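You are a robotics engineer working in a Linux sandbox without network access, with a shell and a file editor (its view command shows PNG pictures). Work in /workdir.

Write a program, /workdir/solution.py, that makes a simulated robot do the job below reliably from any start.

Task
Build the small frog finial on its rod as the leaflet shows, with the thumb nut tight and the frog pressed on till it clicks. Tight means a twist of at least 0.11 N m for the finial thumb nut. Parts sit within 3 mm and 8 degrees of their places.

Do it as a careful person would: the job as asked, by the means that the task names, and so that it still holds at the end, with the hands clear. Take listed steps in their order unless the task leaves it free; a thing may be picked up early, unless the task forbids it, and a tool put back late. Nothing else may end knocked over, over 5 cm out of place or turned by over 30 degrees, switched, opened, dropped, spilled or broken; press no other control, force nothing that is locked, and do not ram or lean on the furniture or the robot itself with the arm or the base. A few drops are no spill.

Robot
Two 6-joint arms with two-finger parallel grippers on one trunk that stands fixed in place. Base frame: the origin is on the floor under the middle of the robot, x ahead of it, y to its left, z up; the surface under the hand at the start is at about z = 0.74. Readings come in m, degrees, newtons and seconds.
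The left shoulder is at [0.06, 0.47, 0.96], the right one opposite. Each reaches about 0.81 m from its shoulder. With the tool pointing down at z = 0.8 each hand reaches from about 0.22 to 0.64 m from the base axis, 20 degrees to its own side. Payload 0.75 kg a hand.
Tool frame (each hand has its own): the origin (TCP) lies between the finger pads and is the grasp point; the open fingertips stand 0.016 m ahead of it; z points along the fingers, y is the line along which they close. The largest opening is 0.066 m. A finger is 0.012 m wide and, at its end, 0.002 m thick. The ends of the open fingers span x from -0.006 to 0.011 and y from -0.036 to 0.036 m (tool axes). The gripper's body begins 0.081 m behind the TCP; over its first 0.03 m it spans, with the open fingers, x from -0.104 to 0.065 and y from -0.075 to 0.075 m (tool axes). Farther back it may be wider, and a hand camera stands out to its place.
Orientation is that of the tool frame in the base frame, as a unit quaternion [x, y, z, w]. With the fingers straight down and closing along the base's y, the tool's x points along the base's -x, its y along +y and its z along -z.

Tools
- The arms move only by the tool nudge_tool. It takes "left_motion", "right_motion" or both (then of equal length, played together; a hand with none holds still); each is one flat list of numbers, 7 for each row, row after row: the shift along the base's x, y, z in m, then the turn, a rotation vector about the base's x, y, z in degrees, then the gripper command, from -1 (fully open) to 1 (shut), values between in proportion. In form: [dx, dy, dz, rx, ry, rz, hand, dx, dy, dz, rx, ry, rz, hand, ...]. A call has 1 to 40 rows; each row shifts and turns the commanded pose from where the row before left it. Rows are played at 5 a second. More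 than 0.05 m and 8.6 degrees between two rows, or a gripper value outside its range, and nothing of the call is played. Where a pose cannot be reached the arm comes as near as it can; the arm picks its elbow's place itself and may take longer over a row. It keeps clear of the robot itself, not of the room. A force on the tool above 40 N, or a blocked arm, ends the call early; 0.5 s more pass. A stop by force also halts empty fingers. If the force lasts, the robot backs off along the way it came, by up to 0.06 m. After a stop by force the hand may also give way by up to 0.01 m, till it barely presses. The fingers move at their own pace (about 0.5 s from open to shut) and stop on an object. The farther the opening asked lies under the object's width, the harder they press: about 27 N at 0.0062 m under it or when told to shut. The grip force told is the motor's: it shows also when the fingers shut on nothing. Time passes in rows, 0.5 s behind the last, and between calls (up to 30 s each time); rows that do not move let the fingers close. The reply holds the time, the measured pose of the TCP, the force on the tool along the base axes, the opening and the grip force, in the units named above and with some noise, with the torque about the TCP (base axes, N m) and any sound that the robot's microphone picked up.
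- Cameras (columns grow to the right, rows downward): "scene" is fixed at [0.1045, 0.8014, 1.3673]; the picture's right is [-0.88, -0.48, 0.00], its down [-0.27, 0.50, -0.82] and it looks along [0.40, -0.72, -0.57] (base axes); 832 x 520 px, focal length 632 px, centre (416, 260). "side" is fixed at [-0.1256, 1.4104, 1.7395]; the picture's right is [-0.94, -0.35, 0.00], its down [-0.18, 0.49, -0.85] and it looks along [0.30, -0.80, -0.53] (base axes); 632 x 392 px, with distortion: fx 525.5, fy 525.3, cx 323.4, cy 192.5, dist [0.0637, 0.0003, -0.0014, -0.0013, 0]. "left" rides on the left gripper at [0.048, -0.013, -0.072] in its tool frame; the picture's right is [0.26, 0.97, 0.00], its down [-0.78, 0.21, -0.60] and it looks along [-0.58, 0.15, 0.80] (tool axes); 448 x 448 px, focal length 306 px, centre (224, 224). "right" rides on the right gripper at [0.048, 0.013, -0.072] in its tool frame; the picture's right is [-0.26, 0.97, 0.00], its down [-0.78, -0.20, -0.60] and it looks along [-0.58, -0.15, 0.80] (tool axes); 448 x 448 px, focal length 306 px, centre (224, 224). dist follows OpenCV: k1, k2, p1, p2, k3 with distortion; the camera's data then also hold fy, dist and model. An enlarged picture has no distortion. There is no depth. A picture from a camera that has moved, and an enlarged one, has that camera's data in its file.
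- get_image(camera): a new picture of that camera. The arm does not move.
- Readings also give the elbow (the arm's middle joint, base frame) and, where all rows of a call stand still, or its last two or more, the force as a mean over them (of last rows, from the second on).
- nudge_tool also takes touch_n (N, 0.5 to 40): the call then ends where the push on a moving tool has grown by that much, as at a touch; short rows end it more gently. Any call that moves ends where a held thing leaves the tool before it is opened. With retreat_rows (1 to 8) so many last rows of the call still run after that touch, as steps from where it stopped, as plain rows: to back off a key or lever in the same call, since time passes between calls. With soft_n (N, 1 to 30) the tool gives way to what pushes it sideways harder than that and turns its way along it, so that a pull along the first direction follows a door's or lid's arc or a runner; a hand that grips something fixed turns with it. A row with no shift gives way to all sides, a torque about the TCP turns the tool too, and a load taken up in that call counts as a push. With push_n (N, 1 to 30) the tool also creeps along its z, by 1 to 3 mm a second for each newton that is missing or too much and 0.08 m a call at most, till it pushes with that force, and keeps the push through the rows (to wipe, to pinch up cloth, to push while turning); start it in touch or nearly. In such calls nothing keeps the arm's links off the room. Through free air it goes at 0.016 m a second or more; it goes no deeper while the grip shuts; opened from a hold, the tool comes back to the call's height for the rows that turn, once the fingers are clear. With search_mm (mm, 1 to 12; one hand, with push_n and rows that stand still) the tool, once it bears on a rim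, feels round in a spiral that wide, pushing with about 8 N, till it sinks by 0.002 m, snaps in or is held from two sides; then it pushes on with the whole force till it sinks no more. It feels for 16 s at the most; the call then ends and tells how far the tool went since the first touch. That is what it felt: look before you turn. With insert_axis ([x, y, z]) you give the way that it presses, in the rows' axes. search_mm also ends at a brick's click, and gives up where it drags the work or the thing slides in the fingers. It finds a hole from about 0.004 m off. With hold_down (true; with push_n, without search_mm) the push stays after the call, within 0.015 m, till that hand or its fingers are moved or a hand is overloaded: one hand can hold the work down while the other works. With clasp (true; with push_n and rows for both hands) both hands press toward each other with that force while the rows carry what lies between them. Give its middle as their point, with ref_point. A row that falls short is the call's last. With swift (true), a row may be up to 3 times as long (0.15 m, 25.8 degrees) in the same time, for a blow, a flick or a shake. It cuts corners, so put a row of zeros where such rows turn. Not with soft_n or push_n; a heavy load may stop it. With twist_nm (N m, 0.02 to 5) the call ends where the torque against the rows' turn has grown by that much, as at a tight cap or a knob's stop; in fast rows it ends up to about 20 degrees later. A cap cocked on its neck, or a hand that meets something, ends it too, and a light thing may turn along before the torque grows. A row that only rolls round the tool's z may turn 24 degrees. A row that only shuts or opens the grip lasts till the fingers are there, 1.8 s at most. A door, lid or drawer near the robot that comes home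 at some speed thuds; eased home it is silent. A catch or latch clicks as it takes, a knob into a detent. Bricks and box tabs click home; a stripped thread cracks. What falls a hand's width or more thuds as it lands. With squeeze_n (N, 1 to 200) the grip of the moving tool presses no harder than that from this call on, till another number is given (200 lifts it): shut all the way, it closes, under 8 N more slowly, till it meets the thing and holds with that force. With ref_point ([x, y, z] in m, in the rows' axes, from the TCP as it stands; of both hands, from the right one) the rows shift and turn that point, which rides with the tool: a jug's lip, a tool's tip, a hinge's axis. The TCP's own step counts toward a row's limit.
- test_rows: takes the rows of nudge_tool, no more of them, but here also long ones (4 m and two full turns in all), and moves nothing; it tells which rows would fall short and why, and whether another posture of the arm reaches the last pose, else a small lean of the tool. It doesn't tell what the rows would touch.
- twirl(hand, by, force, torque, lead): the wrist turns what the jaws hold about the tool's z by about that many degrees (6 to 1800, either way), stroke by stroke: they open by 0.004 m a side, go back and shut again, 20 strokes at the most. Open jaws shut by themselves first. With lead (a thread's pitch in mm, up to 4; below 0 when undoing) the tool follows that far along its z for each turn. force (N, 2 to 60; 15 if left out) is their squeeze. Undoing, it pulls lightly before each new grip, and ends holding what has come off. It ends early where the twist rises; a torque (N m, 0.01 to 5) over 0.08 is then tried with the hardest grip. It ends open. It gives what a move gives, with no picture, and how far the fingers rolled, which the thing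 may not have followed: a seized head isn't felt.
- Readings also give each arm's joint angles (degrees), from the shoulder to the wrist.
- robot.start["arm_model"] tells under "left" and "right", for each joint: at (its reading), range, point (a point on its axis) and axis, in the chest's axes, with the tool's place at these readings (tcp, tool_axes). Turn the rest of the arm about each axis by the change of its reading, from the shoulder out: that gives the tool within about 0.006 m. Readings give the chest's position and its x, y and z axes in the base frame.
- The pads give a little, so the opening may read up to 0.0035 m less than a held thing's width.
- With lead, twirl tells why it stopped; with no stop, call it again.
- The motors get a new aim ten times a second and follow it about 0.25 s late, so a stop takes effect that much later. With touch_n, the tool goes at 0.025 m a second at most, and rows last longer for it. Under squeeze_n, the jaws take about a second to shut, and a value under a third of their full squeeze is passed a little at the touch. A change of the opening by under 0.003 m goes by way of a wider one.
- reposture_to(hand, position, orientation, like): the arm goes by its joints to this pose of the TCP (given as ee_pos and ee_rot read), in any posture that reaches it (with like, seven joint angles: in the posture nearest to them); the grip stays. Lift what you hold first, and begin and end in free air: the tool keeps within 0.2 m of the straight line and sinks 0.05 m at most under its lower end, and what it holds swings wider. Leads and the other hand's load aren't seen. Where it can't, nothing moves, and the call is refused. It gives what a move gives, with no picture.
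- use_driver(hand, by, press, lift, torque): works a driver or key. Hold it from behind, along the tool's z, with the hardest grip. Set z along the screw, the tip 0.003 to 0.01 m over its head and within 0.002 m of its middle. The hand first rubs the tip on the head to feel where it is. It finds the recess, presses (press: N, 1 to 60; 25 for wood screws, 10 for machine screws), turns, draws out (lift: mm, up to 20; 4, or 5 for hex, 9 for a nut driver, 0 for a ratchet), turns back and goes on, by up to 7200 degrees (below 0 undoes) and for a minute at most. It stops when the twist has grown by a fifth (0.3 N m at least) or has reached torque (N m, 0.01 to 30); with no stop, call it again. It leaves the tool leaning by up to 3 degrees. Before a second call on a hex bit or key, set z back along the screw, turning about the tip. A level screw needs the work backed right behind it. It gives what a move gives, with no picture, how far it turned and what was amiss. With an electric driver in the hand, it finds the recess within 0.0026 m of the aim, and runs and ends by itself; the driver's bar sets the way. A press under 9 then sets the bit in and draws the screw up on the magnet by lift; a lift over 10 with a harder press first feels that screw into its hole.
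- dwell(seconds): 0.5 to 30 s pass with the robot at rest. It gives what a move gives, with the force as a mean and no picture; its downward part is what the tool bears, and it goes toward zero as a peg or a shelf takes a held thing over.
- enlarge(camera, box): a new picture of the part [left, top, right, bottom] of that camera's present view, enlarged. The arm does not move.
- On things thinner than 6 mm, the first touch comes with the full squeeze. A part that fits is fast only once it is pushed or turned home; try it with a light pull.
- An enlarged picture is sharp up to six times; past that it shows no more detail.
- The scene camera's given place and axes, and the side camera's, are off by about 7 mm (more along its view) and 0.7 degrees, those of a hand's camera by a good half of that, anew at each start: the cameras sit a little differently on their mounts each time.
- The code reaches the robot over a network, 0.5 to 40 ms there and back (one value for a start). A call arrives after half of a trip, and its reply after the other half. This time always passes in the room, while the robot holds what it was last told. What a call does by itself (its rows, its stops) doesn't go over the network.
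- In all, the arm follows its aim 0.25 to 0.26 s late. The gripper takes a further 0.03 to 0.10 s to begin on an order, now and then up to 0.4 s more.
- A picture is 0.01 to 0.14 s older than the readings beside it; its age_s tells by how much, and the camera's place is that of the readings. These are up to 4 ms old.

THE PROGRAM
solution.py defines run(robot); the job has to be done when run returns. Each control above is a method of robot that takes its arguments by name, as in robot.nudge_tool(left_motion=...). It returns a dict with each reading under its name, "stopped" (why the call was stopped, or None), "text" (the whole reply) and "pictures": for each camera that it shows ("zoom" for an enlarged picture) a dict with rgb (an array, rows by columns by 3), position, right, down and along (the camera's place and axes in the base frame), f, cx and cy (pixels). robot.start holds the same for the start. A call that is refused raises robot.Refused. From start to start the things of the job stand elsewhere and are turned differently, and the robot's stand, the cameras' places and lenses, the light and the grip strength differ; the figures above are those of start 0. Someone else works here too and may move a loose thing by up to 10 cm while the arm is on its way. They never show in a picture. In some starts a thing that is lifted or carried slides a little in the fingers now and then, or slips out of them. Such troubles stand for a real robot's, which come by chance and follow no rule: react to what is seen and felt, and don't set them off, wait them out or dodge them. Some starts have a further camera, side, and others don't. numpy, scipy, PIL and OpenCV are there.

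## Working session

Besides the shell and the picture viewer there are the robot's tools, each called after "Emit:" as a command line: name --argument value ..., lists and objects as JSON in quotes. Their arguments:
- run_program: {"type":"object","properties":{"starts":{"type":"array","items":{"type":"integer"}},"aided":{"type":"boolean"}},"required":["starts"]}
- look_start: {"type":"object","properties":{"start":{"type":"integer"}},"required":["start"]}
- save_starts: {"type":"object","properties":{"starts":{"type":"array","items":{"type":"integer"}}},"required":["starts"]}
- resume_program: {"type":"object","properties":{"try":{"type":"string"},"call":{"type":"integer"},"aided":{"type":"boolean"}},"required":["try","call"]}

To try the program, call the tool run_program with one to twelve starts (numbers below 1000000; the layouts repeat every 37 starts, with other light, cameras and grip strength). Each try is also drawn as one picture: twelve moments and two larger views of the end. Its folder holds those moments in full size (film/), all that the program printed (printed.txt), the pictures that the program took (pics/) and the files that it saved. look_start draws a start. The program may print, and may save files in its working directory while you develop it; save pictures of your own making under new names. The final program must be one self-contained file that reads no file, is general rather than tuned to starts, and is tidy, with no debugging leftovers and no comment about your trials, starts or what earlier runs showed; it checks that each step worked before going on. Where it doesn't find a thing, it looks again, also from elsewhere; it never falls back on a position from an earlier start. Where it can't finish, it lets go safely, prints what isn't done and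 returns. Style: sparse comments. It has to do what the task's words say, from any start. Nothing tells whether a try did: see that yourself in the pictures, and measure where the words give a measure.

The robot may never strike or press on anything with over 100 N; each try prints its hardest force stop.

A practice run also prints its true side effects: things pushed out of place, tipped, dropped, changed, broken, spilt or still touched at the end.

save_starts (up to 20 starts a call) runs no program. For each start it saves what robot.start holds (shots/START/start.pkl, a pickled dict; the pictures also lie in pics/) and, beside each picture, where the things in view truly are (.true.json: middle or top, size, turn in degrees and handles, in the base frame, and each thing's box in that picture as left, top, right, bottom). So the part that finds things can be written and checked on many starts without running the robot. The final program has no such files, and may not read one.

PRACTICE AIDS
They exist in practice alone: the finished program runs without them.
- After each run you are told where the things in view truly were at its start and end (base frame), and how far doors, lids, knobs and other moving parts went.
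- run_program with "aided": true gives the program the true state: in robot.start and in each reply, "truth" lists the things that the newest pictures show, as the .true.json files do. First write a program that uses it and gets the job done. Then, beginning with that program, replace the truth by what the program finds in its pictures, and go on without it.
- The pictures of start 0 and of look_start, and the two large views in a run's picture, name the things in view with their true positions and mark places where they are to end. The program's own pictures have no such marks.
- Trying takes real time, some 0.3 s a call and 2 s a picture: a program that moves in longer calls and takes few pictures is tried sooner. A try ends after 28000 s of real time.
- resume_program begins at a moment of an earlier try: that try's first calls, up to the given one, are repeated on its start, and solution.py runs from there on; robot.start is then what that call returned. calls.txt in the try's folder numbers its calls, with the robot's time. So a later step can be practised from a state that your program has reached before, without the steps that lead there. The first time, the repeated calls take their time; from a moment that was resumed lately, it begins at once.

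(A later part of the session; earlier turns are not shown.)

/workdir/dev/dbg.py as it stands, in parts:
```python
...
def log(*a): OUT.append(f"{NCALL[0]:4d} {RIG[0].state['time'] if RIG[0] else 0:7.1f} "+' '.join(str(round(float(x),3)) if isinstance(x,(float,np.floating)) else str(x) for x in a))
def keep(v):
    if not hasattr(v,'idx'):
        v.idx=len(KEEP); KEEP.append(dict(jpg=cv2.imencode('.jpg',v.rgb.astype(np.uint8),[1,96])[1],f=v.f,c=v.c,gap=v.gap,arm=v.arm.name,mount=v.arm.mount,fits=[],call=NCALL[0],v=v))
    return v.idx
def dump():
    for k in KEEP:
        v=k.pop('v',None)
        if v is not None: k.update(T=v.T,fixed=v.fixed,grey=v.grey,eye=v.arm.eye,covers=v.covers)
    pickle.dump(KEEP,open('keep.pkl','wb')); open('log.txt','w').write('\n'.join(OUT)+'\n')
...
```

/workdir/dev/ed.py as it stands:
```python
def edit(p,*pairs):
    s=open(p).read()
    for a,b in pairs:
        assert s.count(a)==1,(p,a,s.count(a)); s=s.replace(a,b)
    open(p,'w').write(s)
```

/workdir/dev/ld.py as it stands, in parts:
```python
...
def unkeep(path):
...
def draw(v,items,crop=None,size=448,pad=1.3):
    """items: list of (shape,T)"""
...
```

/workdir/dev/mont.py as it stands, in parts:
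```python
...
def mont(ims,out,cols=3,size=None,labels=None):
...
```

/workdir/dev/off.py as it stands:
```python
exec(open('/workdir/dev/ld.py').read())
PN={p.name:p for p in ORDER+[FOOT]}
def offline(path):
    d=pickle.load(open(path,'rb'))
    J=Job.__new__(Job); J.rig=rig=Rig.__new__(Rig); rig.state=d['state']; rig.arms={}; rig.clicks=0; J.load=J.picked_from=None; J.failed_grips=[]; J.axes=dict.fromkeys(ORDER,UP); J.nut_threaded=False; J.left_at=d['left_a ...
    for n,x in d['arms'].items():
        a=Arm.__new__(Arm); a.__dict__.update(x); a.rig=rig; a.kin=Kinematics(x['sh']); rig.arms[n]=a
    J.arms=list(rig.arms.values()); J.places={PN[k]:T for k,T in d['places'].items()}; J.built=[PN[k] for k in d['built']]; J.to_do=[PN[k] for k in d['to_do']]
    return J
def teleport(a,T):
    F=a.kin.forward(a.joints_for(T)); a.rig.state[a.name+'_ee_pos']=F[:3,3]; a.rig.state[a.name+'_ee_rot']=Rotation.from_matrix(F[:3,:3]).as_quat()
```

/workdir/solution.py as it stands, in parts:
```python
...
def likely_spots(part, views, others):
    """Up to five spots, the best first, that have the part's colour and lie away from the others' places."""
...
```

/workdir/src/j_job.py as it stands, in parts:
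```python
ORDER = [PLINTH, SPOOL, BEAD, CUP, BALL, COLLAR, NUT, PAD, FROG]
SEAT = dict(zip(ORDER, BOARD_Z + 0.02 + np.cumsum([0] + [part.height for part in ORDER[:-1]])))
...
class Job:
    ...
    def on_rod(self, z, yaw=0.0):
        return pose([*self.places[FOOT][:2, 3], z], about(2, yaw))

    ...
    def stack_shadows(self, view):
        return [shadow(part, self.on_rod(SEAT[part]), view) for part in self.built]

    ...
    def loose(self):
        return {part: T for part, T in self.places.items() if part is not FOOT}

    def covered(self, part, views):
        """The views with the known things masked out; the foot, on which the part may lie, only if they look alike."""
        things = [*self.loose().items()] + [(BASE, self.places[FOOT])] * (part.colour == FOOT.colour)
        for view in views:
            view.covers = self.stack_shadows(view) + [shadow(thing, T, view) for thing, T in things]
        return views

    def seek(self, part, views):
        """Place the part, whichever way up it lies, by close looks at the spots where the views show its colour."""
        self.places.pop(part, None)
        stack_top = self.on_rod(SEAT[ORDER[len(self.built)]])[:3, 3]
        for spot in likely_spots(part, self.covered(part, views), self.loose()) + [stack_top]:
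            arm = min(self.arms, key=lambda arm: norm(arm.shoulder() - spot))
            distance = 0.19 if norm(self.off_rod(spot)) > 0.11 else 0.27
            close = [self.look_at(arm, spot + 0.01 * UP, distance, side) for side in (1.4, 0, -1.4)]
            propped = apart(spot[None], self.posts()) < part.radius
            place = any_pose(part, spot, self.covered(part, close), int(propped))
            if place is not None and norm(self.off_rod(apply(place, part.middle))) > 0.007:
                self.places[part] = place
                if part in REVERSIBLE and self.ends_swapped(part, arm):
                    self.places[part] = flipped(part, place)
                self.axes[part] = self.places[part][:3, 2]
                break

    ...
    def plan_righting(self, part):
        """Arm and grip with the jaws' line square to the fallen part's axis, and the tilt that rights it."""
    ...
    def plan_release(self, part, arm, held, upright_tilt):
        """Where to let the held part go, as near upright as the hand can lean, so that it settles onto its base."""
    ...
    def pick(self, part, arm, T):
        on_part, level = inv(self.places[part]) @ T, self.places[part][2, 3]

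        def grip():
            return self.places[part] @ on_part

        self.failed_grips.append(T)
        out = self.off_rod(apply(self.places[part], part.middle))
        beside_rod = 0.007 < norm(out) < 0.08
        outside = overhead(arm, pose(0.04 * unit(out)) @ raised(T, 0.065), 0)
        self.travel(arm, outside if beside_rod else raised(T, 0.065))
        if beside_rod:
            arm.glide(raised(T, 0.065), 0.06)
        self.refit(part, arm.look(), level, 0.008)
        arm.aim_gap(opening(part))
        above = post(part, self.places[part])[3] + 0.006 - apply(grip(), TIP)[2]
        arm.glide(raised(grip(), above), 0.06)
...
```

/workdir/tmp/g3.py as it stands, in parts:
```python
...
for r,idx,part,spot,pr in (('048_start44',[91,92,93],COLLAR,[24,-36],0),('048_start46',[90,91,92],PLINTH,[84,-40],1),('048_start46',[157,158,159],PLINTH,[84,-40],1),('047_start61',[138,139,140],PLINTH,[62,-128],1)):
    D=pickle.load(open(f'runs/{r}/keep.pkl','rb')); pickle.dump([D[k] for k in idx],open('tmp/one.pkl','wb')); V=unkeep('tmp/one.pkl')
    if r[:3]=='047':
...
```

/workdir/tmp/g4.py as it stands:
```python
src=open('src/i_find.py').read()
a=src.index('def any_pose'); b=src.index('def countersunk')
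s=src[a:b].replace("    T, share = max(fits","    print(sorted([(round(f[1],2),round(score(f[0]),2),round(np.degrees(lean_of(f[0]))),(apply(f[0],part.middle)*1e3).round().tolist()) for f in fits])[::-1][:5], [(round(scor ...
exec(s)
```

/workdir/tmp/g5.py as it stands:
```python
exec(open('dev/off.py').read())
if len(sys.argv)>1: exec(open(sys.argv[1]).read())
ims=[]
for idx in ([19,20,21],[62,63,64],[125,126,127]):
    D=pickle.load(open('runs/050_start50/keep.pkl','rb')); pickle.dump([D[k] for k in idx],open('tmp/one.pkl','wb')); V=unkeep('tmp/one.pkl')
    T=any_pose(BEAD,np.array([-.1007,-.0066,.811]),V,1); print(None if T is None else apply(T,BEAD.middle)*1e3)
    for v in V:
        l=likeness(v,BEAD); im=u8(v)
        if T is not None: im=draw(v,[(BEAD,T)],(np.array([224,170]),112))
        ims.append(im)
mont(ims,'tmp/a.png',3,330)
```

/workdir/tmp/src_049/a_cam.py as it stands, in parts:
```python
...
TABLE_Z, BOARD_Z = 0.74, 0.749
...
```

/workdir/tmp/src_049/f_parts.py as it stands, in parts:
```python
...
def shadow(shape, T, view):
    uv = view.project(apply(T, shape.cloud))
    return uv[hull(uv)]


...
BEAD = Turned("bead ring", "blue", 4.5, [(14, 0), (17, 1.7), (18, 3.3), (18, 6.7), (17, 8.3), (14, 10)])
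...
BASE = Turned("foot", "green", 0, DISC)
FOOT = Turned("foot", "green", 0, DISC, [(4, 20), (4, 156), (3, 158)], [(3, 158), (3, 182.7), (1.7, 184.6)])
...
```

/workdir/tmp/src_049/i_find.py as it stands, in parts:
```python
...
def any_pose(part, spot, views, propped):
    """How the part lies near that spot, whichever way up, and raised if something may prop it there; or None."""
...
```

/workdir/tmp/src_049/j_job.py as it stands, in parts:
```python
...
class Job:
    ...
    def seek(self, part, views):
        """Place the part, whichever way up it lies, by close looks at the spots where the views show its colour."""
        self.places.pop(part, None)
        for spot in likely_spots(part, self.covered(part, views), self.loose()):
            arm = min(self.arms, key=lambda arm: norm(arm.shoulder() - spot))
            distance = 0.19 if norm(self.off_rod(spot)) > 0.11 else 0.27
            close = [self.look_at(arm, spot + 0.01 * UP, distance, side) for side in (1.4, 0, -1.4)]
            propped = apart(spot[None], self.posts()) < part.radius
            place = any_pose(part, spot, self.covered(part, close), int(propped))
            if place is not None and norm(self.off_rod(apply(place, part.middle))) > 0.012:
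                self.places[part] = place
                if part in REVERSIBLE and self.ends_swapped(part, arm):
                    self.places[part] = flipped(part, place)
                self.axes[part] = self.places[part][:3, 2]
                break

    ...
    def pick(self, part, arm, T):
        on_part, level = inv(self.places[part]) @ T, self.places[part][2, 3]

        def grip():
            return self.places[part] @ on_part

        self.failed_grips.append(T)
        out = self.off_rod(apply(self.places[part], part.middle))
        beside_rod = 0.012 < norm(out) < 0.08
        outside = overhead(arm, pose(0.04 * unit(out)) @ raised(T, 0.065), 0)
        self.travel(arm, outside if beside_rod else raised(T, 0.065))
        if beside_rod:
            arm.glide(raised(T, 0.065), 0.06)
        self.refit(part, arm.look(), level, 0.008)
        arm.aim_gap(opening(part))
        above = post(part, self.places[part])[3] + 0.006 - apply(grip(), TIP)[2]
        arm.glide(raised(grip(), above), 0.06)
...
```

View /workdir/tmp/a.png

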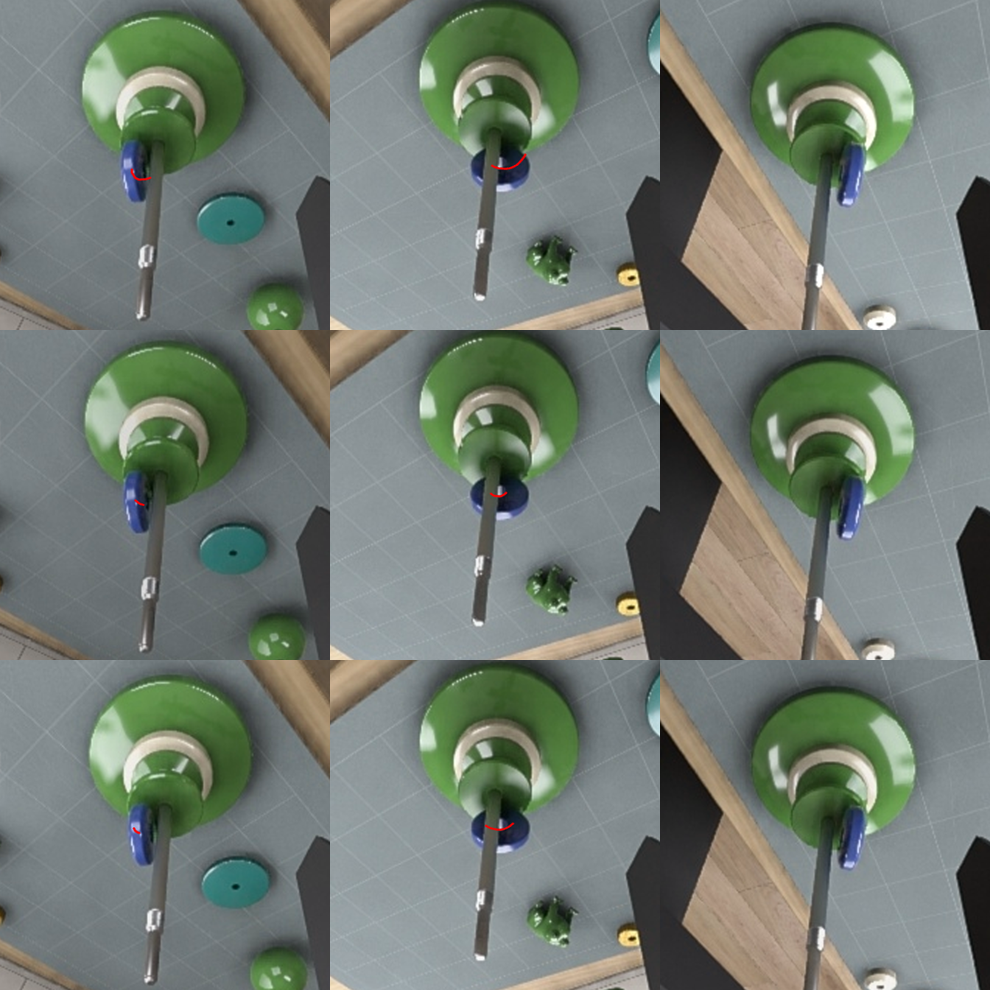

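```bash
cd /workdir && python3 - <<'E'
exec(open('dev/ed.py').read())
edit('src/j_job.py',
('''    def covered(self, part, views):
        """The views with the known things masked out; the foot, on which the part may lie, only if they look alike."""
        things = [*self.loose().items()] + [(BASE, self.places[FOOT])] * (part.colour == FOOT.colour)
        for view in views:
            view.covers = self.stack_shadows(view) + [shadow(thing, T, view) for thing, T in things]
        return views
''','''    def covered(self, part, views, level=BOARD_Z):
        """The views with the known things masked out that look like the part or may hide it at that level."""
        things = [*self.loose().items(), (BASE, self.places[FOOT])] + [(low, self.on_rod(SEAT[low])) for low in self.built]
        for view in views:
            view.covers = [shadow(thing, T, view) for thing, T in things
                           if thing.colour == part.colour or (thing is not BASE and level <= BOARD_Z)]
        return views
'''),
('self.covered(part, close), int(propped)','self.covered(part, close, spot[2]), int(propped)'))
E
sed -i 's/^    T=any_pose/    for v in V: v.covers=[]\n    T=any_pose/' tmp/g5.py; python3 tmp/g5.py tmp/g4.py | sed 's/np.float64//g' | cut -c1-250
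cat > tmp/g6.py <<'E'
exec(open('dev/off.py').read())
J=offline('runs/049_start50/mount_ring.pkl'); J.places[FOOT][:2,3]=[-.1008,-.0063]
D=pickle.load(open('runs/050_start50/keep.pkl','rb')); pickle.dump([D[k] for k in (19,20,21)],open('tmp/one.pkl','wb')); V=unkeep('tmp/one.pkl'); J.places.pop(BEAD)
T=J.places[BEAD]=any_pose(BEAD,np.array([-.1007,-.0066,.811]),J.covered(BEAD,V,.811),1); print(T)
arm,g,t=J.plan_righting(BEAD); print(arm.name,g,np.degrees(t)); print(J.plan_release(BEAD,arm,inv(g)@T,t))
E
python3 tmp/g6.py
```

```text
[(0.48, (-0.19), 106, [-88.0, -10.0, 830.0]), (0.48, (-0.19), 74, [-88.0, -10.0, 830.0]), (0.47, (-0.05), 106, [-86.0, -11.0, 827.0]), (0.47, (-0.05), 74, [-86.0, -11.0, 827.0]), (0.46, (-0.16), 108, [-88.0, -10.0, 829.0])] [((0.0), 70, [-84.0, -11.0
[-85.8  -10.69 826.56]
[(0.48, (-0.03), 76, [-84.0, -9.0, 824.0]), (0.47, (-0.02), 104, [-84.0, -9.0, 824.0]), (0.45, (-0.09), 109, [-87.0, -9.0, 829.0]), (0.45, (-0.39), 121, [-95.0, -3.0, 824.0]), (0.44, (-0.09), 71, [-87.0, -9.0, 829.0])] [((-0.23), 62, [-92.0, -6.0, 82
[-84.26  -8.55 824.18]
[(0.52, (-0.07), 104, [-86.0, -10.0, 827.0]), (0.52, (-0.07), 76, [-86.0, -10.0, 827.0]), (0.51, (-0.05), 104, [-86.0, -10.0, 826.0]), (0.5, (-0.05), 76, [-86.0, -10.0, 826.0]), (0.49, (-0.06), 105, [-86.0, -10.0, 826.0])] [((-0.01), 70, [-85.0, -11.
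[-84.74  -8.98 824.59]
NoneTraceback (most recent call last):
  File "/workdir/tmp/g6.py", line 5, in <module>
    arm,g,t=J.plan_righting(BEAD); print(arm.name,g,np.degrees(t)); print(J.plan_release(BEAD,arm,inv(g)@T,t))
            ~~~~~~~~~~~~~~~^^^^^^
  File "/workdir/src/j_job.py", line 284, in plan_righting
    axis, posts = here[:3, 2], self.posts(part) - [0, 0, 0.002, 0.005]
                  ~~~~^^^^^^^
TypeError: 'NoneType' object is not subscriptable
```

```bash
cd /workdir && python3 - <<'E'
exec(open('dev/ed.py').read())
edit('src/j_job.py',
('''    def covered(self, part, views, level=BOARD_Z):
        """The views with the known things masked out that look like the part or may hide it at that level."""
        things = [*self.loose().items(), (BASE, self.places[FOOT])] + [(low, self.on_rod(SEAT[low])) for low in self.built]
        for view in views:
            view.covers = [shadow(thing, T, view) for thing, T in things
                           if thing.colour == part.colour or (thing is not BASE and level <= BOARD_Z)]
        return views
''','''    def covered(self, part, views):
        """The views with the known things masked out; the foot, on which the part may lie, only if they look alike."""
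        things = [*self.loose().items()] + [(BASE, self.places[FOOT])] * (part.colour == FOOT.colour)
        for view in views:
            view.covers = self.stack_shadows(view) + [shadow(thing, T, view) for thing, T in things]
        return views
'''),
('self.covered(part, close, spot[2]), int(propped)','self.covered(part, close), int(propped)'),
('''        stack_top = self.on_rod(SEAT[ORDER[len(self.built)]])[:3, 3]
        for spot in likely_spots(part, self.covered(part, views), self.loose()) + [stack_top]:
''','''        for spot in likely_spots(part, self.covered(part, views), self.loose()):
'''),
('part.middle))) > 0.007:','part.middle))) > 0.012:'),
('beside_rod = 0.007 < norm(out) < 0.08','beside_rod = 0.012 < norm(out) < 0.08'))
E
diff -r src tmp/src_049 | grep -c '^[<>]'; dev/b.sh dev/dbg.py; cp solution.py tmp/sol_051.py; rm -rf tmp/src_051; cp -r src tmp/src_051
for s in 60 46; do grep -h "refit foot" runs/049_start$s/log.txt | awk '{printf "%s %s%s%s | ",$2,$8,$9,$10}'; echo; done; grep -c . /dev/null; grep -h "twist" runs/049_start60/log.txt | tail -14 | cut -c1-90
```

```text
31
80.4 [-0.3-0.30. | 159.1 [-0.10.0. | 195.7 [-0.-0.-0.] | 245.2 [-0.10.1-0. | 325.6 [0.-0. | 369.9 [0.-0. | 413.8 [0.-0.2 | 451.6 [0.10.20. | 754.8 [-1.1-2.0. | 795.2 [-0.0.1-0. | 837.9 [0.-0. | 
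78.0 [-0.2-0.50. | 131.8 [0.0.2 | 182.0 [-0.-0.2-0. | 231.4 [0.0.1 | 277.2 [-0.0.-0.] | 322.7 [-0.-0.10. | 362.2 [-0.-0.1-0. | 404.1 [0.10.1 | 667.7 [0.5-0.9 | 698.5 [0.0.1 | 820.6 [-0.2-0.4-0. | 861.3 [0.0.1 | 
0
 410   717.7    twist 0.035 F [-4.   1.9 -7.4] gap 25.5
 411   718.5    twist 0.124 F [ 3.7 -3.   0.2] gap 25.5
 412   719.2    twist 0.061 F [ -4.9   3.  -10.2] gap 25.5
 413   719.9    twist 0.077 F [ 1.1 -0.8 -3.4] gap 25.5
 414   720.6    twist 0.089 F [ 0.8 -0.9 -2.7] gap 25.5
 425   734.2    twist 0.092 F [ 5.  -3.7  3.5] gap 25.5
 426   734.9    twist 0.106 F [-0.1 -0.4 -3.3] gap 25.5
 427   735.6    twist 0.145 F [-3.1  1.8 -6.5] gap 25.5
 428   736.4    twist 0.11 F [-5.3  3.  -9.2] gap 25.5
 429   737.1    twist 0.08 F [ -6.4   3.3 -10.6] gap 25.5
 430   737.8    twist 0.208 F [-2.3  1.  -8.2] gap 25.5
 436   745.8    twist 0.213 F [-2.4  0.8  0. ] gap 25.6
 437   746.5    twist 0.099 F [-6.4  4.5 -4.1] gap 25.6
 438   747.3    twist 0.349 F [-0.9 -0.2 -0.4] gap 25.6
```

Emit:
run_program --starts '[50,222,225,227,230,233,236,239,242,245]'

```text
start 50: the program ran to its end; ended at 872 s after 558 calls; force stops 0; side effects: none; picture: runs/051_start50/film.png
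truly, at the start (base frame, m): weighted finial foot middle [0.359, 0.123, 0.841], turned 179.0 degrees; plinth disc middle [0.317, 0.021, 0.755], turned -103.0 degrees; waisted spool middle [0.56, 0.414, 0.764], turned 65.0 degrees; bead ring middle [0.299, 0.325, 0.754], turned 138.0 degrees; flared cup middle [0.342, -0.186, 0.757], turned -101.0 degrees; finial ball middle [0.427, 0.359, 0.774], turned 28.0 degrees; neck collar middle [0.31, -0.122, 0.756], turned 54.0 degrees; lily pad middle [0.395, 0.246, 0.753], turned -56.0 degrees; finial thumb nut middle [0.6, 0.127, 0.754], turned -4.0 degrees; little frog middle [0.537, 0.07, 0.768], turned -166.0 degrees; finial project board middle [0.46, 0.129, 0.744], turned -91.0 degrees
truly, at the end (base frame, m): weighted finial foot middle [0.352, 0.124, 0.841], turned 167.0 degrees; plinth disc middle [0.352, 0.124, 0.775], turned -88.0 degrees; waisted spool middle [0.352, 0.125, 0.796], turned 10.0 degrees; bead ring middle [0.352, 0.124, 0.816], turned 108.0 degrees; flared cup middle [0.352, 0.125, 0.829], turned -145.0 degrees; finial ball middle [0.352, 0.124, 0.862], turned -21.0 degrees; neck collar middle [0.352, 0.124, 0.894], turned 59.0 degrees; lily pad middle [0.353, 0.124, 0.916], turned -44.0 degrees; finial thumb nut middle [0.352, 0.124, 0.906], turned -155.0 degrees; little frog middle [0.351, 0.125, 0.941], turned -137.0 degrees
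Attempt 1 with the frog: the foot is not seen where it was.
The finial is built, with the thumb nut tight and the frog clicked on.
calls 434 time 871.8 cpu 61 real 1194

start 222: the program ran to its end; ended at 1636 s after 1036 calls; force stops 0; side effects: none; picture: runs/051_start222/film.png
truly, at the start (base frame, m): weighted finial foot middle [0.537, 0.032, 0.841], turned -132.0 degrees; plinth disc middle [0.565, -0.202, 0.755], turned 162.0 degrees; waisted spool middle [0.573, 0.323, 0.764], turned -171.0 degrees; bead ring middle [0.502, 0.178, 0.754], turned 36.0 degrees; flared cup middle [0.314, 0.025, 0.757], turned -160.0 degrees; finial ball middle [0.327, 0.38, 0.774], turned -106.0 degrees; neck collar middle [0.492, -0.186, 0.756], turned 155.0 degrees; lily pad middle [0.348, -0.132, 0.753], turned -163.0 degrees; finial thumb nut middle [0.48, 0.246, 0.754], turned 122.0 degrees; little frog middle [0.401, 0.003, 0.768], turned 36.0 degrees; finial project board middle [0.47, 0.065, 0.744], turned -90.0 degrees
truly, at the end (base frame, m): weighted finial foot middle [0.535, 0.026, 0.841], turned -138.0 degrees; plinth disc middle [0.535, 0.026, 0.775], turned 100.0 degrees; waisted spool middle [0.534, 0.026, 0.796], turned -175.0 degrees; bead ring middle [0.534, 0.026, 0.816], turned 57.0 degrees; flared cup middle [0.534, 0.025, 0.829], turned 179.0 degrees; finial ball middle [0.534, 0.026, 0.862], turned -18.0 degrees; neck collar middle [0.535, 0.026, 0.894], turned 66.0 degrees; lily pad middle [0.534, 0.025, 0.916], turned -142.0 degrees; finial thumb nut middle [0.535, 0.026, 0.906], turned -151.0 degrees; little frog middle [0.535, 0.025, 0.941], turned 47.0 degrees
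Attempt 1 with the waisted spool: the waisted spool is not in the hand.
Attempt 1 with the bead ring: the bead ring is not seen in the hand as it was gripped.
Attempt 1 with the thumb nut: the thumb nut is not seen in the hand as it was gripped.
Attempt 2 with the thumb nut: the thumb nut is not seen in the hand as it was gripped.
The finial is built, with the thumb nut tight and the frog clicked on.
calls 849 time 1635.9 cpu 123 real 2405

start 225: the program ran to its end; ended at 1082 s after 728 calls; force stops 0; side effects: none; picture: runs/051_start225/film.png
truly, at the start (base frame, m): weighted finial foot middle [0.516, -0.042, 0.841], turned -89.0 degrees; plinth disc middle [0.561, -0.267, 0.755], turned -28.0 degrees; waisted spool middle [0.425, 0.297, 0.764], turned 105.0 degrees; bead ring middle [0.61, 0.087, 0.754], turned -43.0 degrees; flared cup middle [0.307, -0.318, 0.757], turned 120.0 degrees; finial ball middle [0.408, -0.003, 0.774], turned 14.0 degrees; neck collar middle [0.594, -0.153, 0.756], turned 105.0 degrees; lily pad middle [0.321, -0.008, 0.753], turned -59.0 degrees; finial thumb nut middle [0.469, 0.145, 0.754], turned -146.0 degrees; little frog middle [0.441, -0.235, 0.768], turned 143.0 degrees; finial project board middle [0.466, -0.043, 0.744], turned -89.0 degrees
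truly, at the end (base frame, m): weighted finial foot middle [0.516, -0.041, 0.841], turned -90.0 degrees; plinth disc middle [0.516, -0.042, 0.775], turned -23.0 degrees; waisted spool middle [0.516, -0.041, 0.796], turned 39.0 degrees; bead ring middle [0.516, -0.041, 0.816], turned -56.0 degrees; flared cup middle [0.516, -0.041, 0.829], turned -6.0 degrees; finial ball middle [0.516, -0.041, 0.862], turned 1.0 degrees; neck collar middle [0.516, -0.041, 0.894], turned 95.0 degrees; lily pad middle [0.517, -0.041, 0.916], turned -76.0 degrees; finial thumb nut middle [0.516, -0.041, 0.906], turned 131.0 degrees; little frog middle [0.517, -0.041, 0.941], turned 134.0 degrees
Attempt 1 with the waisted spool: the waisted spool is not seen where it was.
The finial is built, with the thumb nut tight and the frog clicked on.
calls 599 time 1082.4 cpu 70 real 1528

start 227: the program ran to its end; ended at 733 s after 495 calls; force stops 0; side effects: none; picture: runs/051_start227/film.png
truly, at the start (base frame, m): weighted finial foot middle [0.428, 0.024, 0.841], turned -75.0 degrees; plinth disc middle [0.343, -0.165, 0.755], turned -116.0 degrees; waisted spool middle [0.3, 0.278, 0.764], turned 32.0 degrees; bead ring middle [0.58, 0.232, 0.754], turned 16.0 degrees; flared cup middle [0.513, 0.166, 0.757], turned -123.0 degrees; finial ball middle [0.467, 0.358, 0.774], turned 52.0 degrees; neck collar middle [0.498, -0.275, 0.756], turned -8.0 degrees; lily pad middle [0.487, 0.261, 0.753], turned 129.0 degrees; finial thumb nut middle [0.535, 0.35, 0.754], turned 2.0 degrees; little frog middle [0.553, 0.065, 0.768], turned -123.0 degrees; finial project board middle [0.463, 0.04, 0.744], turned -89.0 degrees
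truly, at the end (base frame, m): weighted finial foot middle [0.427, 0.023, 0.841], turned -77.0 degrees; plinth disc middle [0.427, 0.023, 0.775], turned -68.0 degrees; waisted spool middle [0.427, 0.024, 0.796], turned 58.0 degrees; bead ring middle [0.427, 0.023, 0.816], turned -14.0 degrees; flared cup middle [0.427, 0.024, 0.829], turned -143.0 degrees; finial ball middle [0.428, 0.023, 0.862], turned 15.0 degrees; neck collar middle [0.427, 0.024, 0.894], turned 16.0 degrees; lily pad middle [0.427, 0.024, 0.916], turned 105.0 degrees; finial thumb nut middle [0.427, 0.023, 0.906], turned -56.0 degrees; little frog middle [0.426, 0.024, 0.941], turned -141.0 degrees
The finial is built, with the thumb nut tight and the frog clicked on.
calls 393 time 733.4 cpu 38 real 1045

start 230: the program ran to its end; ended at 1267 s after 890 calls; force stops 0; side effects: none; picture: runs/051_start230/film.png
truly, at the start (base frame, m): weighted finial foot middle [0.54, -0.017, 0.841], turned -106.0 degrees; plinth disc middle [0.344, -0.016, 0.755], turned -41.0 degrees; waisted spool middle [0.445, 0.097, 0.764], turned 154.0 degrees; bead ring middle [0.52, 0.299, 0.754], turned -79.0 degrees; flared cup middle [0.318, -0.133, 0.757], turned -1.0 degrees; finial ball middle [0.539, 0.205, 0.774], turned 15.0 degrees; neck collar middle [0.607, -0.207, 0.756], turned 26.0 degrees; lily pad middle [0.373, 0.311, 0.753], turned 103.0 degrees; finial thumb nut middle [0.3, 0.207, 0.754], turned -41.0 degrees; little frog middle [0.459, -0.206, 0.768], turned 37.0 degrees; finial project board middle [0.459, -0.011, 0.744], turned -91.0 degrees
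truly, at the end (base frame, m): weighted finial foot middle [0.543, -0.018, 0.841], turned -112.0 degrees; plinth disc middle [0.542, -0.017, 0.775], turned -34.0 degrees; waisted spool middle [0.542, -0.018, 0.796], turned 135.0 degrees; bead ring middle [0.543, -0.018, 0.816], turned -11.0 degrees; flared cup middle [0.542, -0.018, 0.829], turned -169.0 degrees; finial ball middle [0.543, -0.017, 0.862], turned -40.0 degrees; neck collar middle [0.543, -0.017, 0.894], turned 20.0 degrees; lily pad middle [0.543, -0.018, 0.916], turned -45.0 degrees; finial thumb nut middle [0.543, -0.018, 0.906], turned 151.0 degrees; little frog middle [0.542, -0.019, 0.941], turned -46.0 degrees
Attempt 1 with the lily pad: the lily pad is not seen in the hand as it was gripped.
The finial is built, with the thumb nut tight and the frog clicked on.
calls 759 time 1267.4 cpu 56 real 1753

start 233: the program ran to its end; ended at 1248 s after 805 calls; force stops 0; side effects: none; picture: runs/051_start233/film.png
truly, at the start (base frame, m): weighted finial foot middle [0.502, -0.006, 0.841], turned 150.0 degrees; plinth disc middle [0.516, -0.252, 0.755], turned 85.0 degrees; waisted spool middle [0.269, 0.158, 0.764], turned -25.0 degrees; bead ring middle [0.385, 0.0, 0.754], turned -2.0 degrees; flared cup middle [0.326, -0.13, 0.757], turned -128.0 degrees; finial ball middle [0.439, 0.213, 0.774], turned 166.0 degrees; neck collar middle [0.307, -0.239, 0.756], turned 6.0 degrees; lily pad middle [0.314, 0.036, 0.753], turned 166.0 degrees; finial thumb nut middle [0.299, 0.292, 0.754], turned 95.0 degrees; little frog middle [0.315, -0.054, 0.768], turned 42.0 degrees; finial project board middle [0.417, 0.007, 0.744], turned -90.0 degrees; finial leaflet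 middle [0.718, 0.111, 0.873], turned -88.0 degrees
truly, at the end (base frame, m): weighted finial foot middle [0.504, -0.006, 0.841], turned 147.0 degrees; plinth disc middle [0.504, -0.005, 0.775], turned 132.0 degrees; waisted spool middle [0.503, -0.006, 0.796], turned -66.0 degrees; bead ring middle [0.504, -0.006, 0.816], turned 16.0 degrees; flared cup middle [0.503, -0.006, 0.829], turned 131.0 degrees; finial ball middle [0.504, -0.005, 0.862], turned -84.0 degrees; neck collar middle [0.504, -0.005, 0.894], turned 132.0 degrees; lily pad middle [0.503, -0.006, 0.916], turned -123.0 degrees; finial thumb nut middle [0.504, -0.006, 0.906], turned 164.0 degrees; little frog middle [0.504, -0.005, 0.941], turned 137.0 degrees
Attempt 1 with the waisted spool: the foot is not seen where it was.
Attempt 1 with the lily pad: the lily pad is not in the hand.
The finial is built, with the thumb nut tight and the frog clicked on.
calls 663 time 1248.3 cpu 81 real 1677

start 236: the program ran to its end; ended at 1051 s after 772 calls; force stops 0; side effects: none; picture: runs/051_start236/film.png
truly, at the start (base frame, m): weighted finial foot middle [0.576, -0.13, 0.841], turned -169.0 degrees; plinth disc middle [0.319, -0.383, 0.755], turned -31.0 degrees; waisted spool middle [0.409, 0.141, 0.764], turned 6.0 degrees; bead ring middle [0.519, 0.24, 0.754], turned -137.0 degrees; flared cup middle [0.371, -0.251, 0.757], turned -99.0 degrees; finial ball middle [0.314, -0.11, 0.774], turned 47.0 degrees; neck collar middle [0.552, 0.025, 0.756], turned -155.0 degrees; lily pad middle [0.459, -0.003, 0.753], turned 52.0 degrees; finial thumb nut middle [0.457, -0.268, 0.754], turned 136.0 degrees; little frog middle [0.607, -0.31, 0.768], turned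 33.0 degrees; finial project board middle [0.47, -0.085, 0.744], turned -90.0 degrees
truly, at the end (base frame, m): weighted finial foot middle [0.579, -0.129, 0.841], turned -169.0 degrees; plinth disc middle [0.578, -0.129, 0.775], turned 118.0 degrees; waisted spool middle [0.579, -0.129, 0.796], turned -40.0 degrees; bead ring middle [0.579, -0.129, 0.816], turned 168.0 degrees; flared cup middle [0.578, -0.129, 0.829], turned -60.0 degrees; finial ball middle [0.579, -0.129, 0.862], turned 49.0 degrees; neck collar middle [0.579, -0.129, 0.894], turned 41.0 degrees; lily pad middle [0.579, -0.129, 0.916], turned 35.0 degrees; finial thumb nut middle [0.579, -0.129, 0.906], turned 154.0 degrees; little frog middle [0.579, -0.128, 0.941], turned 123.0 degrees
The finial is built, with the thumb nut tight and the frog clicked on.
calls 644 time 1050.8 cpu 56 real 1575

start 239: the program ran to its end; ended at 1133 s after 707 calls; force stops 0; side effects: none; picture: runs/051_start239/film.png
truly, at the start (base frame, m): weighted finial foot middle [0.561, -0.097, 0.841], turned -131.0 degrees; plinth disc middle [0.355, -0.345, 0.755], turned -48.0 degrees; waisted spool middle [0.398, -0.111, 0.764], turned -34.0 degrees; bead ring middle [0.521, 0.085, 0.754], turned 162.0 degrees; flared cup middle [0.531, -0.314, 0.757], turned 1.0 degrees; finial ball middle [0.558, 0.189, 0.774], turned 109.0 degrees; neck collar middle [0.424, -0.039, 0.756], turned -153.0 degrees; lily pad middle [0.475, 0.176, 0.753], turned 103.0 degrees; finial thumb nut middle [0.307, -0.105, 0.754], turned -72.0 degrees; little frog middle [0.459, -0.298, 0.768], turned -54.0 degrees; finial project board middle [0.467, -0.096, 0.744], turned -90.0 degrees
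truly, at the end (base frame, m): weighted finial foot middle [0.561, -0.097, 0.841], turned -131.0 degrees; plinth disc middle [0.561, -0.097, 0.775], turned -144.0 degrees; waisted spool middle [0.561, -0.097, 0.796], turned -72.0 degrees; bead ring middle [0.561, -0.098, 0.816], turned 136.0 degrees; flared cup middle [0.561, -0.097, 0.829], turned -104.0 degrees; finial ball middle [0.561, -0.098, 0.862], turned 54.0 degrees; neck collar middle [0.561, -0.097, 0.894], turned -170.0 degrees; lily pad middle [0.561, -0.098, 0.916], turned 59.0 degrees; finial thumb nut middle [0.561, -0.097, 0.906], turned -161.0 degrees; little frog middle [0.561, -0.098, 0.941], turned -50.0 degrees
Attempt 1 with the finial ball: the finial ball is not seen where it was.
Attempt 1 with the lily pad: the lily pad is not in the hand.
The finial is built, with the thumb nut tight and the frog clicked on.
calls 564 time 1132.8 cpu 86 real 1474

start 242: the program ran to its end; ended at 906 s after 594 calls; force stops 0; side effects: none; picture: runs/051_start242/film.png
truly, at the start (base frame, m): weighted finial foot middle [0.36, -0.009, 0.841], turned 10.0 degrees; plinth disc middle [0.382, -0.254, 0.755], turned 165.0 degrees; waisted spool middle [0.57, 0.196, 0.764], turned -153.0 degrees; bead ring middle [0.597, 0.098, 0.754], turned -73.0 degrees; flared cup middle [0.569, -0.083, 0.757], turned 82.0 degrees; finial ball middle [0.573, 0.015, 0.774], turned -63.0 degrees; neck collar middle [0.497, -0.144, 0.756], turned 149.0 degrees; lily pad middle [0.392, 0.18, 0.753], turned 94.0 degrees; finial thumb nut middle [0.555, 0.272, 0.754], turned 5.0 degrees; little frog middle [0.544, -0.289, 0.768], turned 157.0 degrees; finial project board middle [0.47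, 0.015, 0.744], turned -90.0 degrees
truly, at the end (base frame, m): weighted finial foot middle [0.36, -0.009, 0.841], turned 10.0 degrees; plinth disc middle [0.361, -0.008, 0.775], turned -173.0 degrees; waisted spool middle [0.36, -0.009, 0.796], turned 179.0 degrees; bead ring middle [0.36, -0.009, 0.816], turned -85.0 degrees; flared cup middle [0.36, -0.009, 0.829], turned 99.0 degrees; finial ball middle [0.36, -0.009, 0.862], turned -84.0 degrees; neck collar middle [0.36, -0.009, 0.894], turned 165.0 degrees; lily pad middle [0.361, -0.009, 0.916], turned 103.0 degrees; finial thumb nut middle [0.36, -0.009, 0.906], turned -73.0 degrees; little frog middle [0.361, -0.008, 0.941], turned 147.0 degrees
Attempt 1 with the lily pad: the left arm was stopped on its way (stopped in row 9 (left hand): the held thing left the tool; the commanded pose is now the measured one).
The finial is built, with the thumb nut tight and the frog clicked on.
calls 469 time 905.6 cpu 59 real 1228

start 245: the program ran to its end; ended at 931 s after 614 calls; force stops 0; side effects: none; picture: runs/051_start245/film.png
truly, at the start (base frame, m): weighted finial foot middle [0.559, 0.115, 0.841], turned -170.0 degrees; plinth disc middle [0.47, -0.154, 0.755], turned 20.0 degrees; waisted spool middle [0.598, 0.271, 0.764], turned 101.0 degrees; bead ring middle [0.323, 0.243, 0.754], turned 91.0 degrees; flared cup middle [0.554, -0.066, 0.757], turned 74.0 degrees; finial ball middle [0.443, 0.273, 0.774], turned -1.0 degrees; neck collar middle [0.367, -0.123, 0.756], turned -116.0 degrees; lily pad middle [0.363, 0.48, 0.753], turned 20.0 degrees; finial thumb nut middle [0.303, 0.178, 0.754], turned 10.0 degrees; little frog middle [0.403, 0.077,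 0.768], turned 118.0 degrees; finial project board middle [0.456, 0.169, 0.744], turned -89.0 degrees
truly, at the end (base frame, m): weighted finial foot middle [0.557, 0.114, 0.841], turned -173.0 degrees; plinth disc middle [0.557, 0.115, 0.775], turned 64.0 degrees; waisted spool middle [0.556, 0.114, 0.796], turned 82.0 degrees; bead ring middle [0.556, 0.114, 0.816], turned 153.0 degrees; flared cup middle [0.556, 0.114, 0.829], turned 117.0 degrees; finial ball middle [0.557, 0.114, 0.862], turned 15.0 degrees; neck collar middle [0.556, 0.114, 0.894], turned -94.0 degrees; lily pad middle [0.557, 0.114, 0.916], turned 118.0 degrees; finial thumb nut middle [0.557, 0.114, 0.906], turned 43.0 degrees; little frog middle [0.558, 0.114, 0.941], turned 54.0 degrees; finial project board middle [0.456, 0.169, 0.744], turned -89.0 degrees
Attempt 1 with the flared cup: the right arm was stopped on its way (stopped in row 7 (right hand): the held thing left the tool; the commanded pose is now the measured one).
The finial is built, with the thumb nut tight and the frog clicked on.
calls 484 time 931.0 cpu 69 real 1266
```

```bash
cd /workdir; for s in 50 222 230 233; do echo == $s; grep -B7 -m3 -E "TROUBLE in thread" runs/051_start$s/log.txt | grep -E "fit|TROUBLE|push" | cut -c1-130; done; python3 - <<'E'
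import glob,re,numpy as np,collections
S=collections.defaultdict(list)
for f in glob.glob('/workdir/runs/051_*/log.txt'):
    L=open(f).read().split('\n')
    for a,b in zip(L,L[1:]):
        m=re.search(r'fit in_hand (.*) \[\d+\] ([\d.]+) \[([^\]]*)\]',b)
        if m and 'push miss' in a: S[m[1]].append((float(m[2]),round(float(np.linalg.norm(list(map(float,m[3].split())))),1)))
for k,v in S.items(): v=np.array(v); print(k,len(v),'share min/med',v[:,0].min(),np.median(v[:,0]),'shift max',v[:,1].max())
E
```

```text
== 50
 374   711.2    fit check_rod neck collar [104] 0.0 [0. 0. 0.] [0. 0. 0.] gap 44.1
 374   711.2    fit check_rod finial ball [104] 0.0 [-1.5  0.   0. ] [0. 0. 0.] gap 44.1
 374   711.2    fit check_rod flared cup [104] 0.0 [0. 0. 0.] [0. 0. 0.] gap 44.1
 374   711.2    fit check_rod bead ring [104] 0.0 [0. 0. 0.] [0. 0. 0.] gap 44.1
 374   711.2    fit check_rod waisted spool [104] 0.0 [0. 0. 0.] [0. 0. 0.] gap 44.1
 374   711.2    fit check_rod plinth disc [104] 0.0 [0. 0. 0.] [0. 0. 0.] gap 44.1
 374   711.2    fit check_rod foot [104] 0.0 [0. 0. 0.] [0. 0. 0.] gap 44.1
 374   711.2 TROUBLE in thread the foot is not seen where it was
== 222
 106   340.9    fit check_rod plinth disc [49] 0.0 [0. 0. 0.] [0. 0. 0.] gap 34.1
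 106   340.9    fit check_rod foot [49] 0.86 [ 0.3  0.2 -0. ] [-0.  0.  0.] gap 34.1
 109   345.0    fit in_hand bead ring [50] 0.78 [-0.1 -0.   0.1] [-0.2  0.1 -0. ] gap 34.1
 110   346.7    push miss [ 0.6 -0.   5.5] F [ 3.2 -3.1  3.4]
 111   348.5    push miss [ 0.2 -0.1  4.6] F [-2.6  0.9  4.2]
 111   348.5    fit in_hand bead ring [51] 0.41 [1.4 1.  3.5] [-0.3  0.1 -0. ] gap 34.0
 111   348.5 TROUBLE in thread the bead ring is not seen in the hand as it was gripped
 239   684.2    fit in_hand thumb nut [97] 0.86 [-0.4  0.3  0.3] [ 0.1 -0.3 -0. ] gap 25.6
 239   684.2    fit check_rod neck collar [97] 0.77 [-1.1 -0.1 -0. ] [ 0.  0. -0.] gap 25.6
 242   688.4    fit in_hand thumb nut [98] 0.87 [ 0.2 -0.1 -0.1] [ 0. -0.  0.] gap 25.6
 243   690.3    push miss [ 1.6 -1.1  6.2] F [-2.   0.9  6.6]
 244   692.1    push miss [ 0.3 -0.8  3.5] F [-0.4  0.3  3.4]
 244   692.1    fit in_hand thumb nut [99] 0.43 [ 0.5 -4.4  1.6] [ 0.5  0.6 -0. ] gap 25.6
 244   692.1 TROUBLE in thread the thumb nut is not seen in the hand as it was gripped
 280   827.1    fit in_hand thumb nut [115] 0.87 [-0.3  0.3  0.2] [ 0.1 -0.4 -0. ] gap 25.6
 280   827.1    fit check_rod neck collar [115] 0.76 [-0.8  0.3 -0. ] [ 0. -0. -0.] gap 25.6
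 285   834.1    fit in_hand thumb nut [116] 0.86 [-0.  0.  0.] [ 0.1 -0.   0. ] gap 25.6
 286   836.0    push miss [ 1.1 -1.1  5.5] F [-1.1  1.3  9.8]
 287   837.8    push miss [0.2 0.1 2. ] F [-4.3  4.   0.2]
 287   837.8    fit in_hand thumb nut [117] 0.42 [ 3.  -1.3 -0.2] [ 1.  0. -0.] gap 25.6
 287   837.8 TROUBLE in thread the thumb nut is not seen in the hand as it was gripped
== 230
 669  1036.3    fit in_hand lily pad [102] 0.48 [-0.7  0.7  0.4] [ 0.3  0.2 -0. ] gap 54.7
 669  1036.3    fit check_rod thumb nut [102] 0.47 [-0.1 -0.1  0. ] [ 0. -0. -0.] gap 54.7
 672  1040.6    fit in_hand lily pad [103] 0.64 [ 0.2 -0.1 -0.6] [0.8 0.9 0. ] gap 54.7
 673  1042.2    push miss [ 0.5 -0.9 10.9] F [ 4.8 -4.1  4.9]
 674  1044.2    push miss [ 1.7 -2.2 15.8] F [ 2.2 -2.6 12.6]
 675  1045.7    fit in_hand lily pad [104] 0.44 [-2.3  1.5  2.6] [0.7 1.3 0. ] gap 54.3
 675  1045.7 TROUBLE in thread the lily pad is not seen in the hand as it was gripped
== 233
  41   116.7    fit refit waisted spool [20] 0.86 [-0.2 -0.2 -0. ] [-0.  0. -0.] gap 66.1
  42   118.8    fit refit waisted spool [21] 0.83 [ 0.1  0.1 -0. ] [-0. -0.  0.] gap 62.2
  48   127.5    fit in_hand waisted spool [22] 0.9 [ 0.1  1.4 -4.9] [ 2.3 -0.7  0.1] gap 43.1
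  51   135.0    fit in_hand waisted spool [23] 0.9 [ 0.1  0.  -0.1] [-0.1 -0.1  0.1] gap 43.1
  51   135.0    fit check_rod plinth disc [23] 0.0 [0. 0. 0.] [0. 0. 0.] gap 43.1
  51   135.0    fit check_rod foot [23] 0.0 [0. 0. 0.] [0. 0. 0.] gap 43.1
  51   135.0 TROUBLE in thread the foot is not seen where it was
plinth disc 10 share min/med 0.73 0.83 shift max 0.2
waisted spool 9 share min/med 0.84 0.9 shift max 0.1
bead ring 10 share min/med 0.41 0.825 shift max 3.9
flared cup 10 share min/med 0.85 0.88 shift max 0.2
finial ball 9 share min/med 0.69 0.83 shift max 0.2
neck collar 9 share min/med 0.76 0.82 shift max 0.3
thumb nut 13 share min/med 0.42 0.78 shift max 4.7
lily pad 12 share min/med 0.44 0.755 shift max 5.8
frog 13 share min/med 0.41 0.53 shift max 5.4
```

```bash
cd /workdir && python3 - <<'E'
import glob,re,numpy as np
for f in sorted(glob.glob('/workdir/runs/0[45][169]_*/log.txt')):
    t=None; out=[]; prev=0
    for l in open(f):
        w=l.split()
        if w[2:3]==['tighten']: t=float(w[4]); out=[]
        elif t is not None and w[2:3]==['twist']:
            out.append(('|' if int(w[0])>prev+1 else '')+str(round(float(w[3])/np.cos(t)*100))); prev=int(w[0])
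        elif t is not None and w[2:3]==['rise_on_rod']: break
    if t is not None: print(f[14:-8],round(np.degrees(t)),len(out),' '.join(out[-22:]))
E
```

```text
046_start20 0 6 |6 13 5 19 24 24
046_start21 10 76 |2 0 0 -3 -2 -3 |4 -1 -2 4 7 1 |9 9 8 5 17 17 |7 16 19 29
046_start22 30 54 3 9 10 0 |2 -1 -1 4 0 6 |-3 1 6 2 2 10 |5 6 9 16 24 22
046_start23 17 17 |6 2 7 12 19 18 |12 13 17 20 12 18 |14 13 4 19 28
046_start24 5 57 1 |-1 1 -1 4 8 4 |6 10 12 14 15 14 |17 15 16 11 -2 16 |20 21 31
046_start25 0 6 |11 12 17 20 18 21
046_start26 28 93 1 |5 4 -9 1 -10 -2 |8 2 3 1 3 10 |2 9 9 4 11 11 |19 21 28
049_start112 20 74 5 5 |5 3 2 3 1 7 |7 -2 2 8 7 14 |7 6 12 12 14 22 |18 33
049_start124 0 8 |16 13 17 15 6 20 |21 24
049_start189 0 28 |5 -1 1 3 3 2 |2 0 0 0 4 6 |7 12 10 7 14 13 |13 19 21 25
049_start191 0 72 4 2 6 6 |2 2 0 4 1 4 |8 7 6 11 10 10 |11 15 15 16 22 22
049_start192 25 30 4 0 4 1 |1 4 2 -3 3 3 |11 8 3 7 7 9 |9 17 15 15 21 26
049_start203 15 6 |8 9 10 21 20 25
049_start46 13 19 |2 5 5 7 6 5 |3 8 10 11 11 11 |6 |14 14 15 18 23 17
049_start60 15 21 |2 -1 3 0 7 8 |-1 4 13 6 8 9 |10 11 15 11 8 22 |22 10 36
049_start61 5 13 |9 11 10 16 14 15 |14 15 5 15 21 22 |29
049_start78 0 12 |2 2 9 5 10 13 |13 13 16 16 20 26
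049_start83 13 2 |22 27
051_start222 28 76 |1 3 6 2 -4 8 |2 6 3 6 9 8 |10 0 7 12 18 13 |15 19 21 27
051_start225 20 43 4 -7 -1 |-2 4 3 9 6 9 |1 0 8 8 6 1 |12 12 16 12 14 24 |22
051_start227 8 10 |5 5 5 12 10 11 |13 11 22 22
051_start230 28 9 |-1 14 6 10 17 9 |19 23 23
051_start233 23 55 0 -1 4 |2 -6 2 1 3 2 |1 8 6 9 9 6 |12 15 10 12 17 24 |20
051_start236 17 72 8 -1 3 -2 |-3 -1 1 -3 -3 -1 |2 5 2 3 -1 7 |7 14 14 20 21 24
051_start239 20 10 |6 7 12 4 11 12 |20 21 20 22
051_start242 0 34 |0 3 3 8 2 0 |5 2 3 4 5 6 |6 8 11 9 12 17 |17 21 21 32
051_start245 15 15 |3 -3 1 2 1 10 |7 6 5 13 12 19 |16 16 24
051_start50 0 7 |4 6 10 17 18 20 |25
```

```bash
cd /workdir && cat > tmp/k2.py <<'E'
exec(open('dev/off.py').read())
ims=[]
for r,idx in (('051_start222',[50,51,98,99,116,117]),('051_start230',[103,104]),('051_start50',[104]),('051_start233',[23])):
    D=pickle.load(open(f'runs/{r}/keep.pkl','rb')); pickle.dump([D[k] for k in idx],open('tmp/one.pkl','wb'))
    for k,v in zip(idx,unkeep('tmp/one.pkl')):
        v.covers=[]; n,T=v.fits[0]; wide=len(idx)==1
        im=draw(v,[(PN[n],T)],(np.array([224,224]),224) if wide else (np.array([224,170]),110)); cv2.putText(im,f'{r[9:]}:{k}',(4,22),0,.8,(255,255,0),2); ims.append(im)
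mont(ims,'tmp/a.png',4,380)
E
python3 tmp/k2.py; grep -B12 -m1 "TROUBLE in thread" runs/051_start50/log.txt | head -5 | cut -c1-130;  grep -A32 -m1 "TROUBLE in thread" runs/051_start222/log.txt | grep -v option | cut -c1-130
```

```text
 372   707.9    push miss [ 0.7 -0.9  5.5] F [-2.6  3.  14.4]
 373   709.6    push miss [ 0.8 -1.1 11.1] F [-3.3  4.4 18.4]
 374   711.2    fit in_hand frog [104] 0.45 [-0.  -0.  -0.1] [0.2 0.5 0.1] gap 44.1
 374   711.2    fit check_rod lily pad [104] 0.66 [ 2.2 -1.   0. ] [ 0.  0. -0.] gap 44.1
 374   711.2    fit check_rod thumb nut [104] 0.0 [0. 0. 0.] [0. 0. 0.] gap 44.1
 111   348.5 TROUBLE in thread the bead ring is not seen in the hand as it was gripped
 111   348.5 recover bead ring 
 111   348.5 withdraw left
 114   357.4 withdraw right
 122   384.5 take_stock  
 122   384.5 put_down [ 31.5 114.4 749.9]
 124   399.2    nofix 58
 128   405.3    push miss [ 0.  -0.3  2.4] F [-4.3  1.7  4.4]
 128   405.3 let_go 0.7849
 130   407.8 withdraw left
 135   420.4 seek bead ring 
 138   438.3    any_pose bead ring 0 [ 32. 112. 749.] [60, 61, 62] (array([ 32.7, 112.5, 749. ]), 0) [(0.83, 178), (0.83, 178), (0
 138   438.3 ends_swapped bead ring left
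 140   453.7    nofix 63
 140   453.7   -> ends_swapped False
 141   457.6    fit refit foot [64] 0.83 [-0.4 -0.5 -0. ] [ 0. -0. -0.] gap 65.8
 141   457.6 pick bead ring left [ 31.8 114.4 766.7]
 142   462.3    fit refit bead ring [65] 0.77 [ 0.1 -0.1  0. ] [-0. -0.  0.] gap 65.8
 143   464.6    nofix 66
 143   464.6    fit refit bead ring [66] 0.73 [-0.7  0.7  1. ] [-0. -0. -0.] gap 52.1
 149   472.9    fit in_hand bead ring [67] 0.88 [-0.4  0.1 -0.3] [-0.7 -0.2 -0. ] gap 33.1
 149   472.9 thread 0.5236
```

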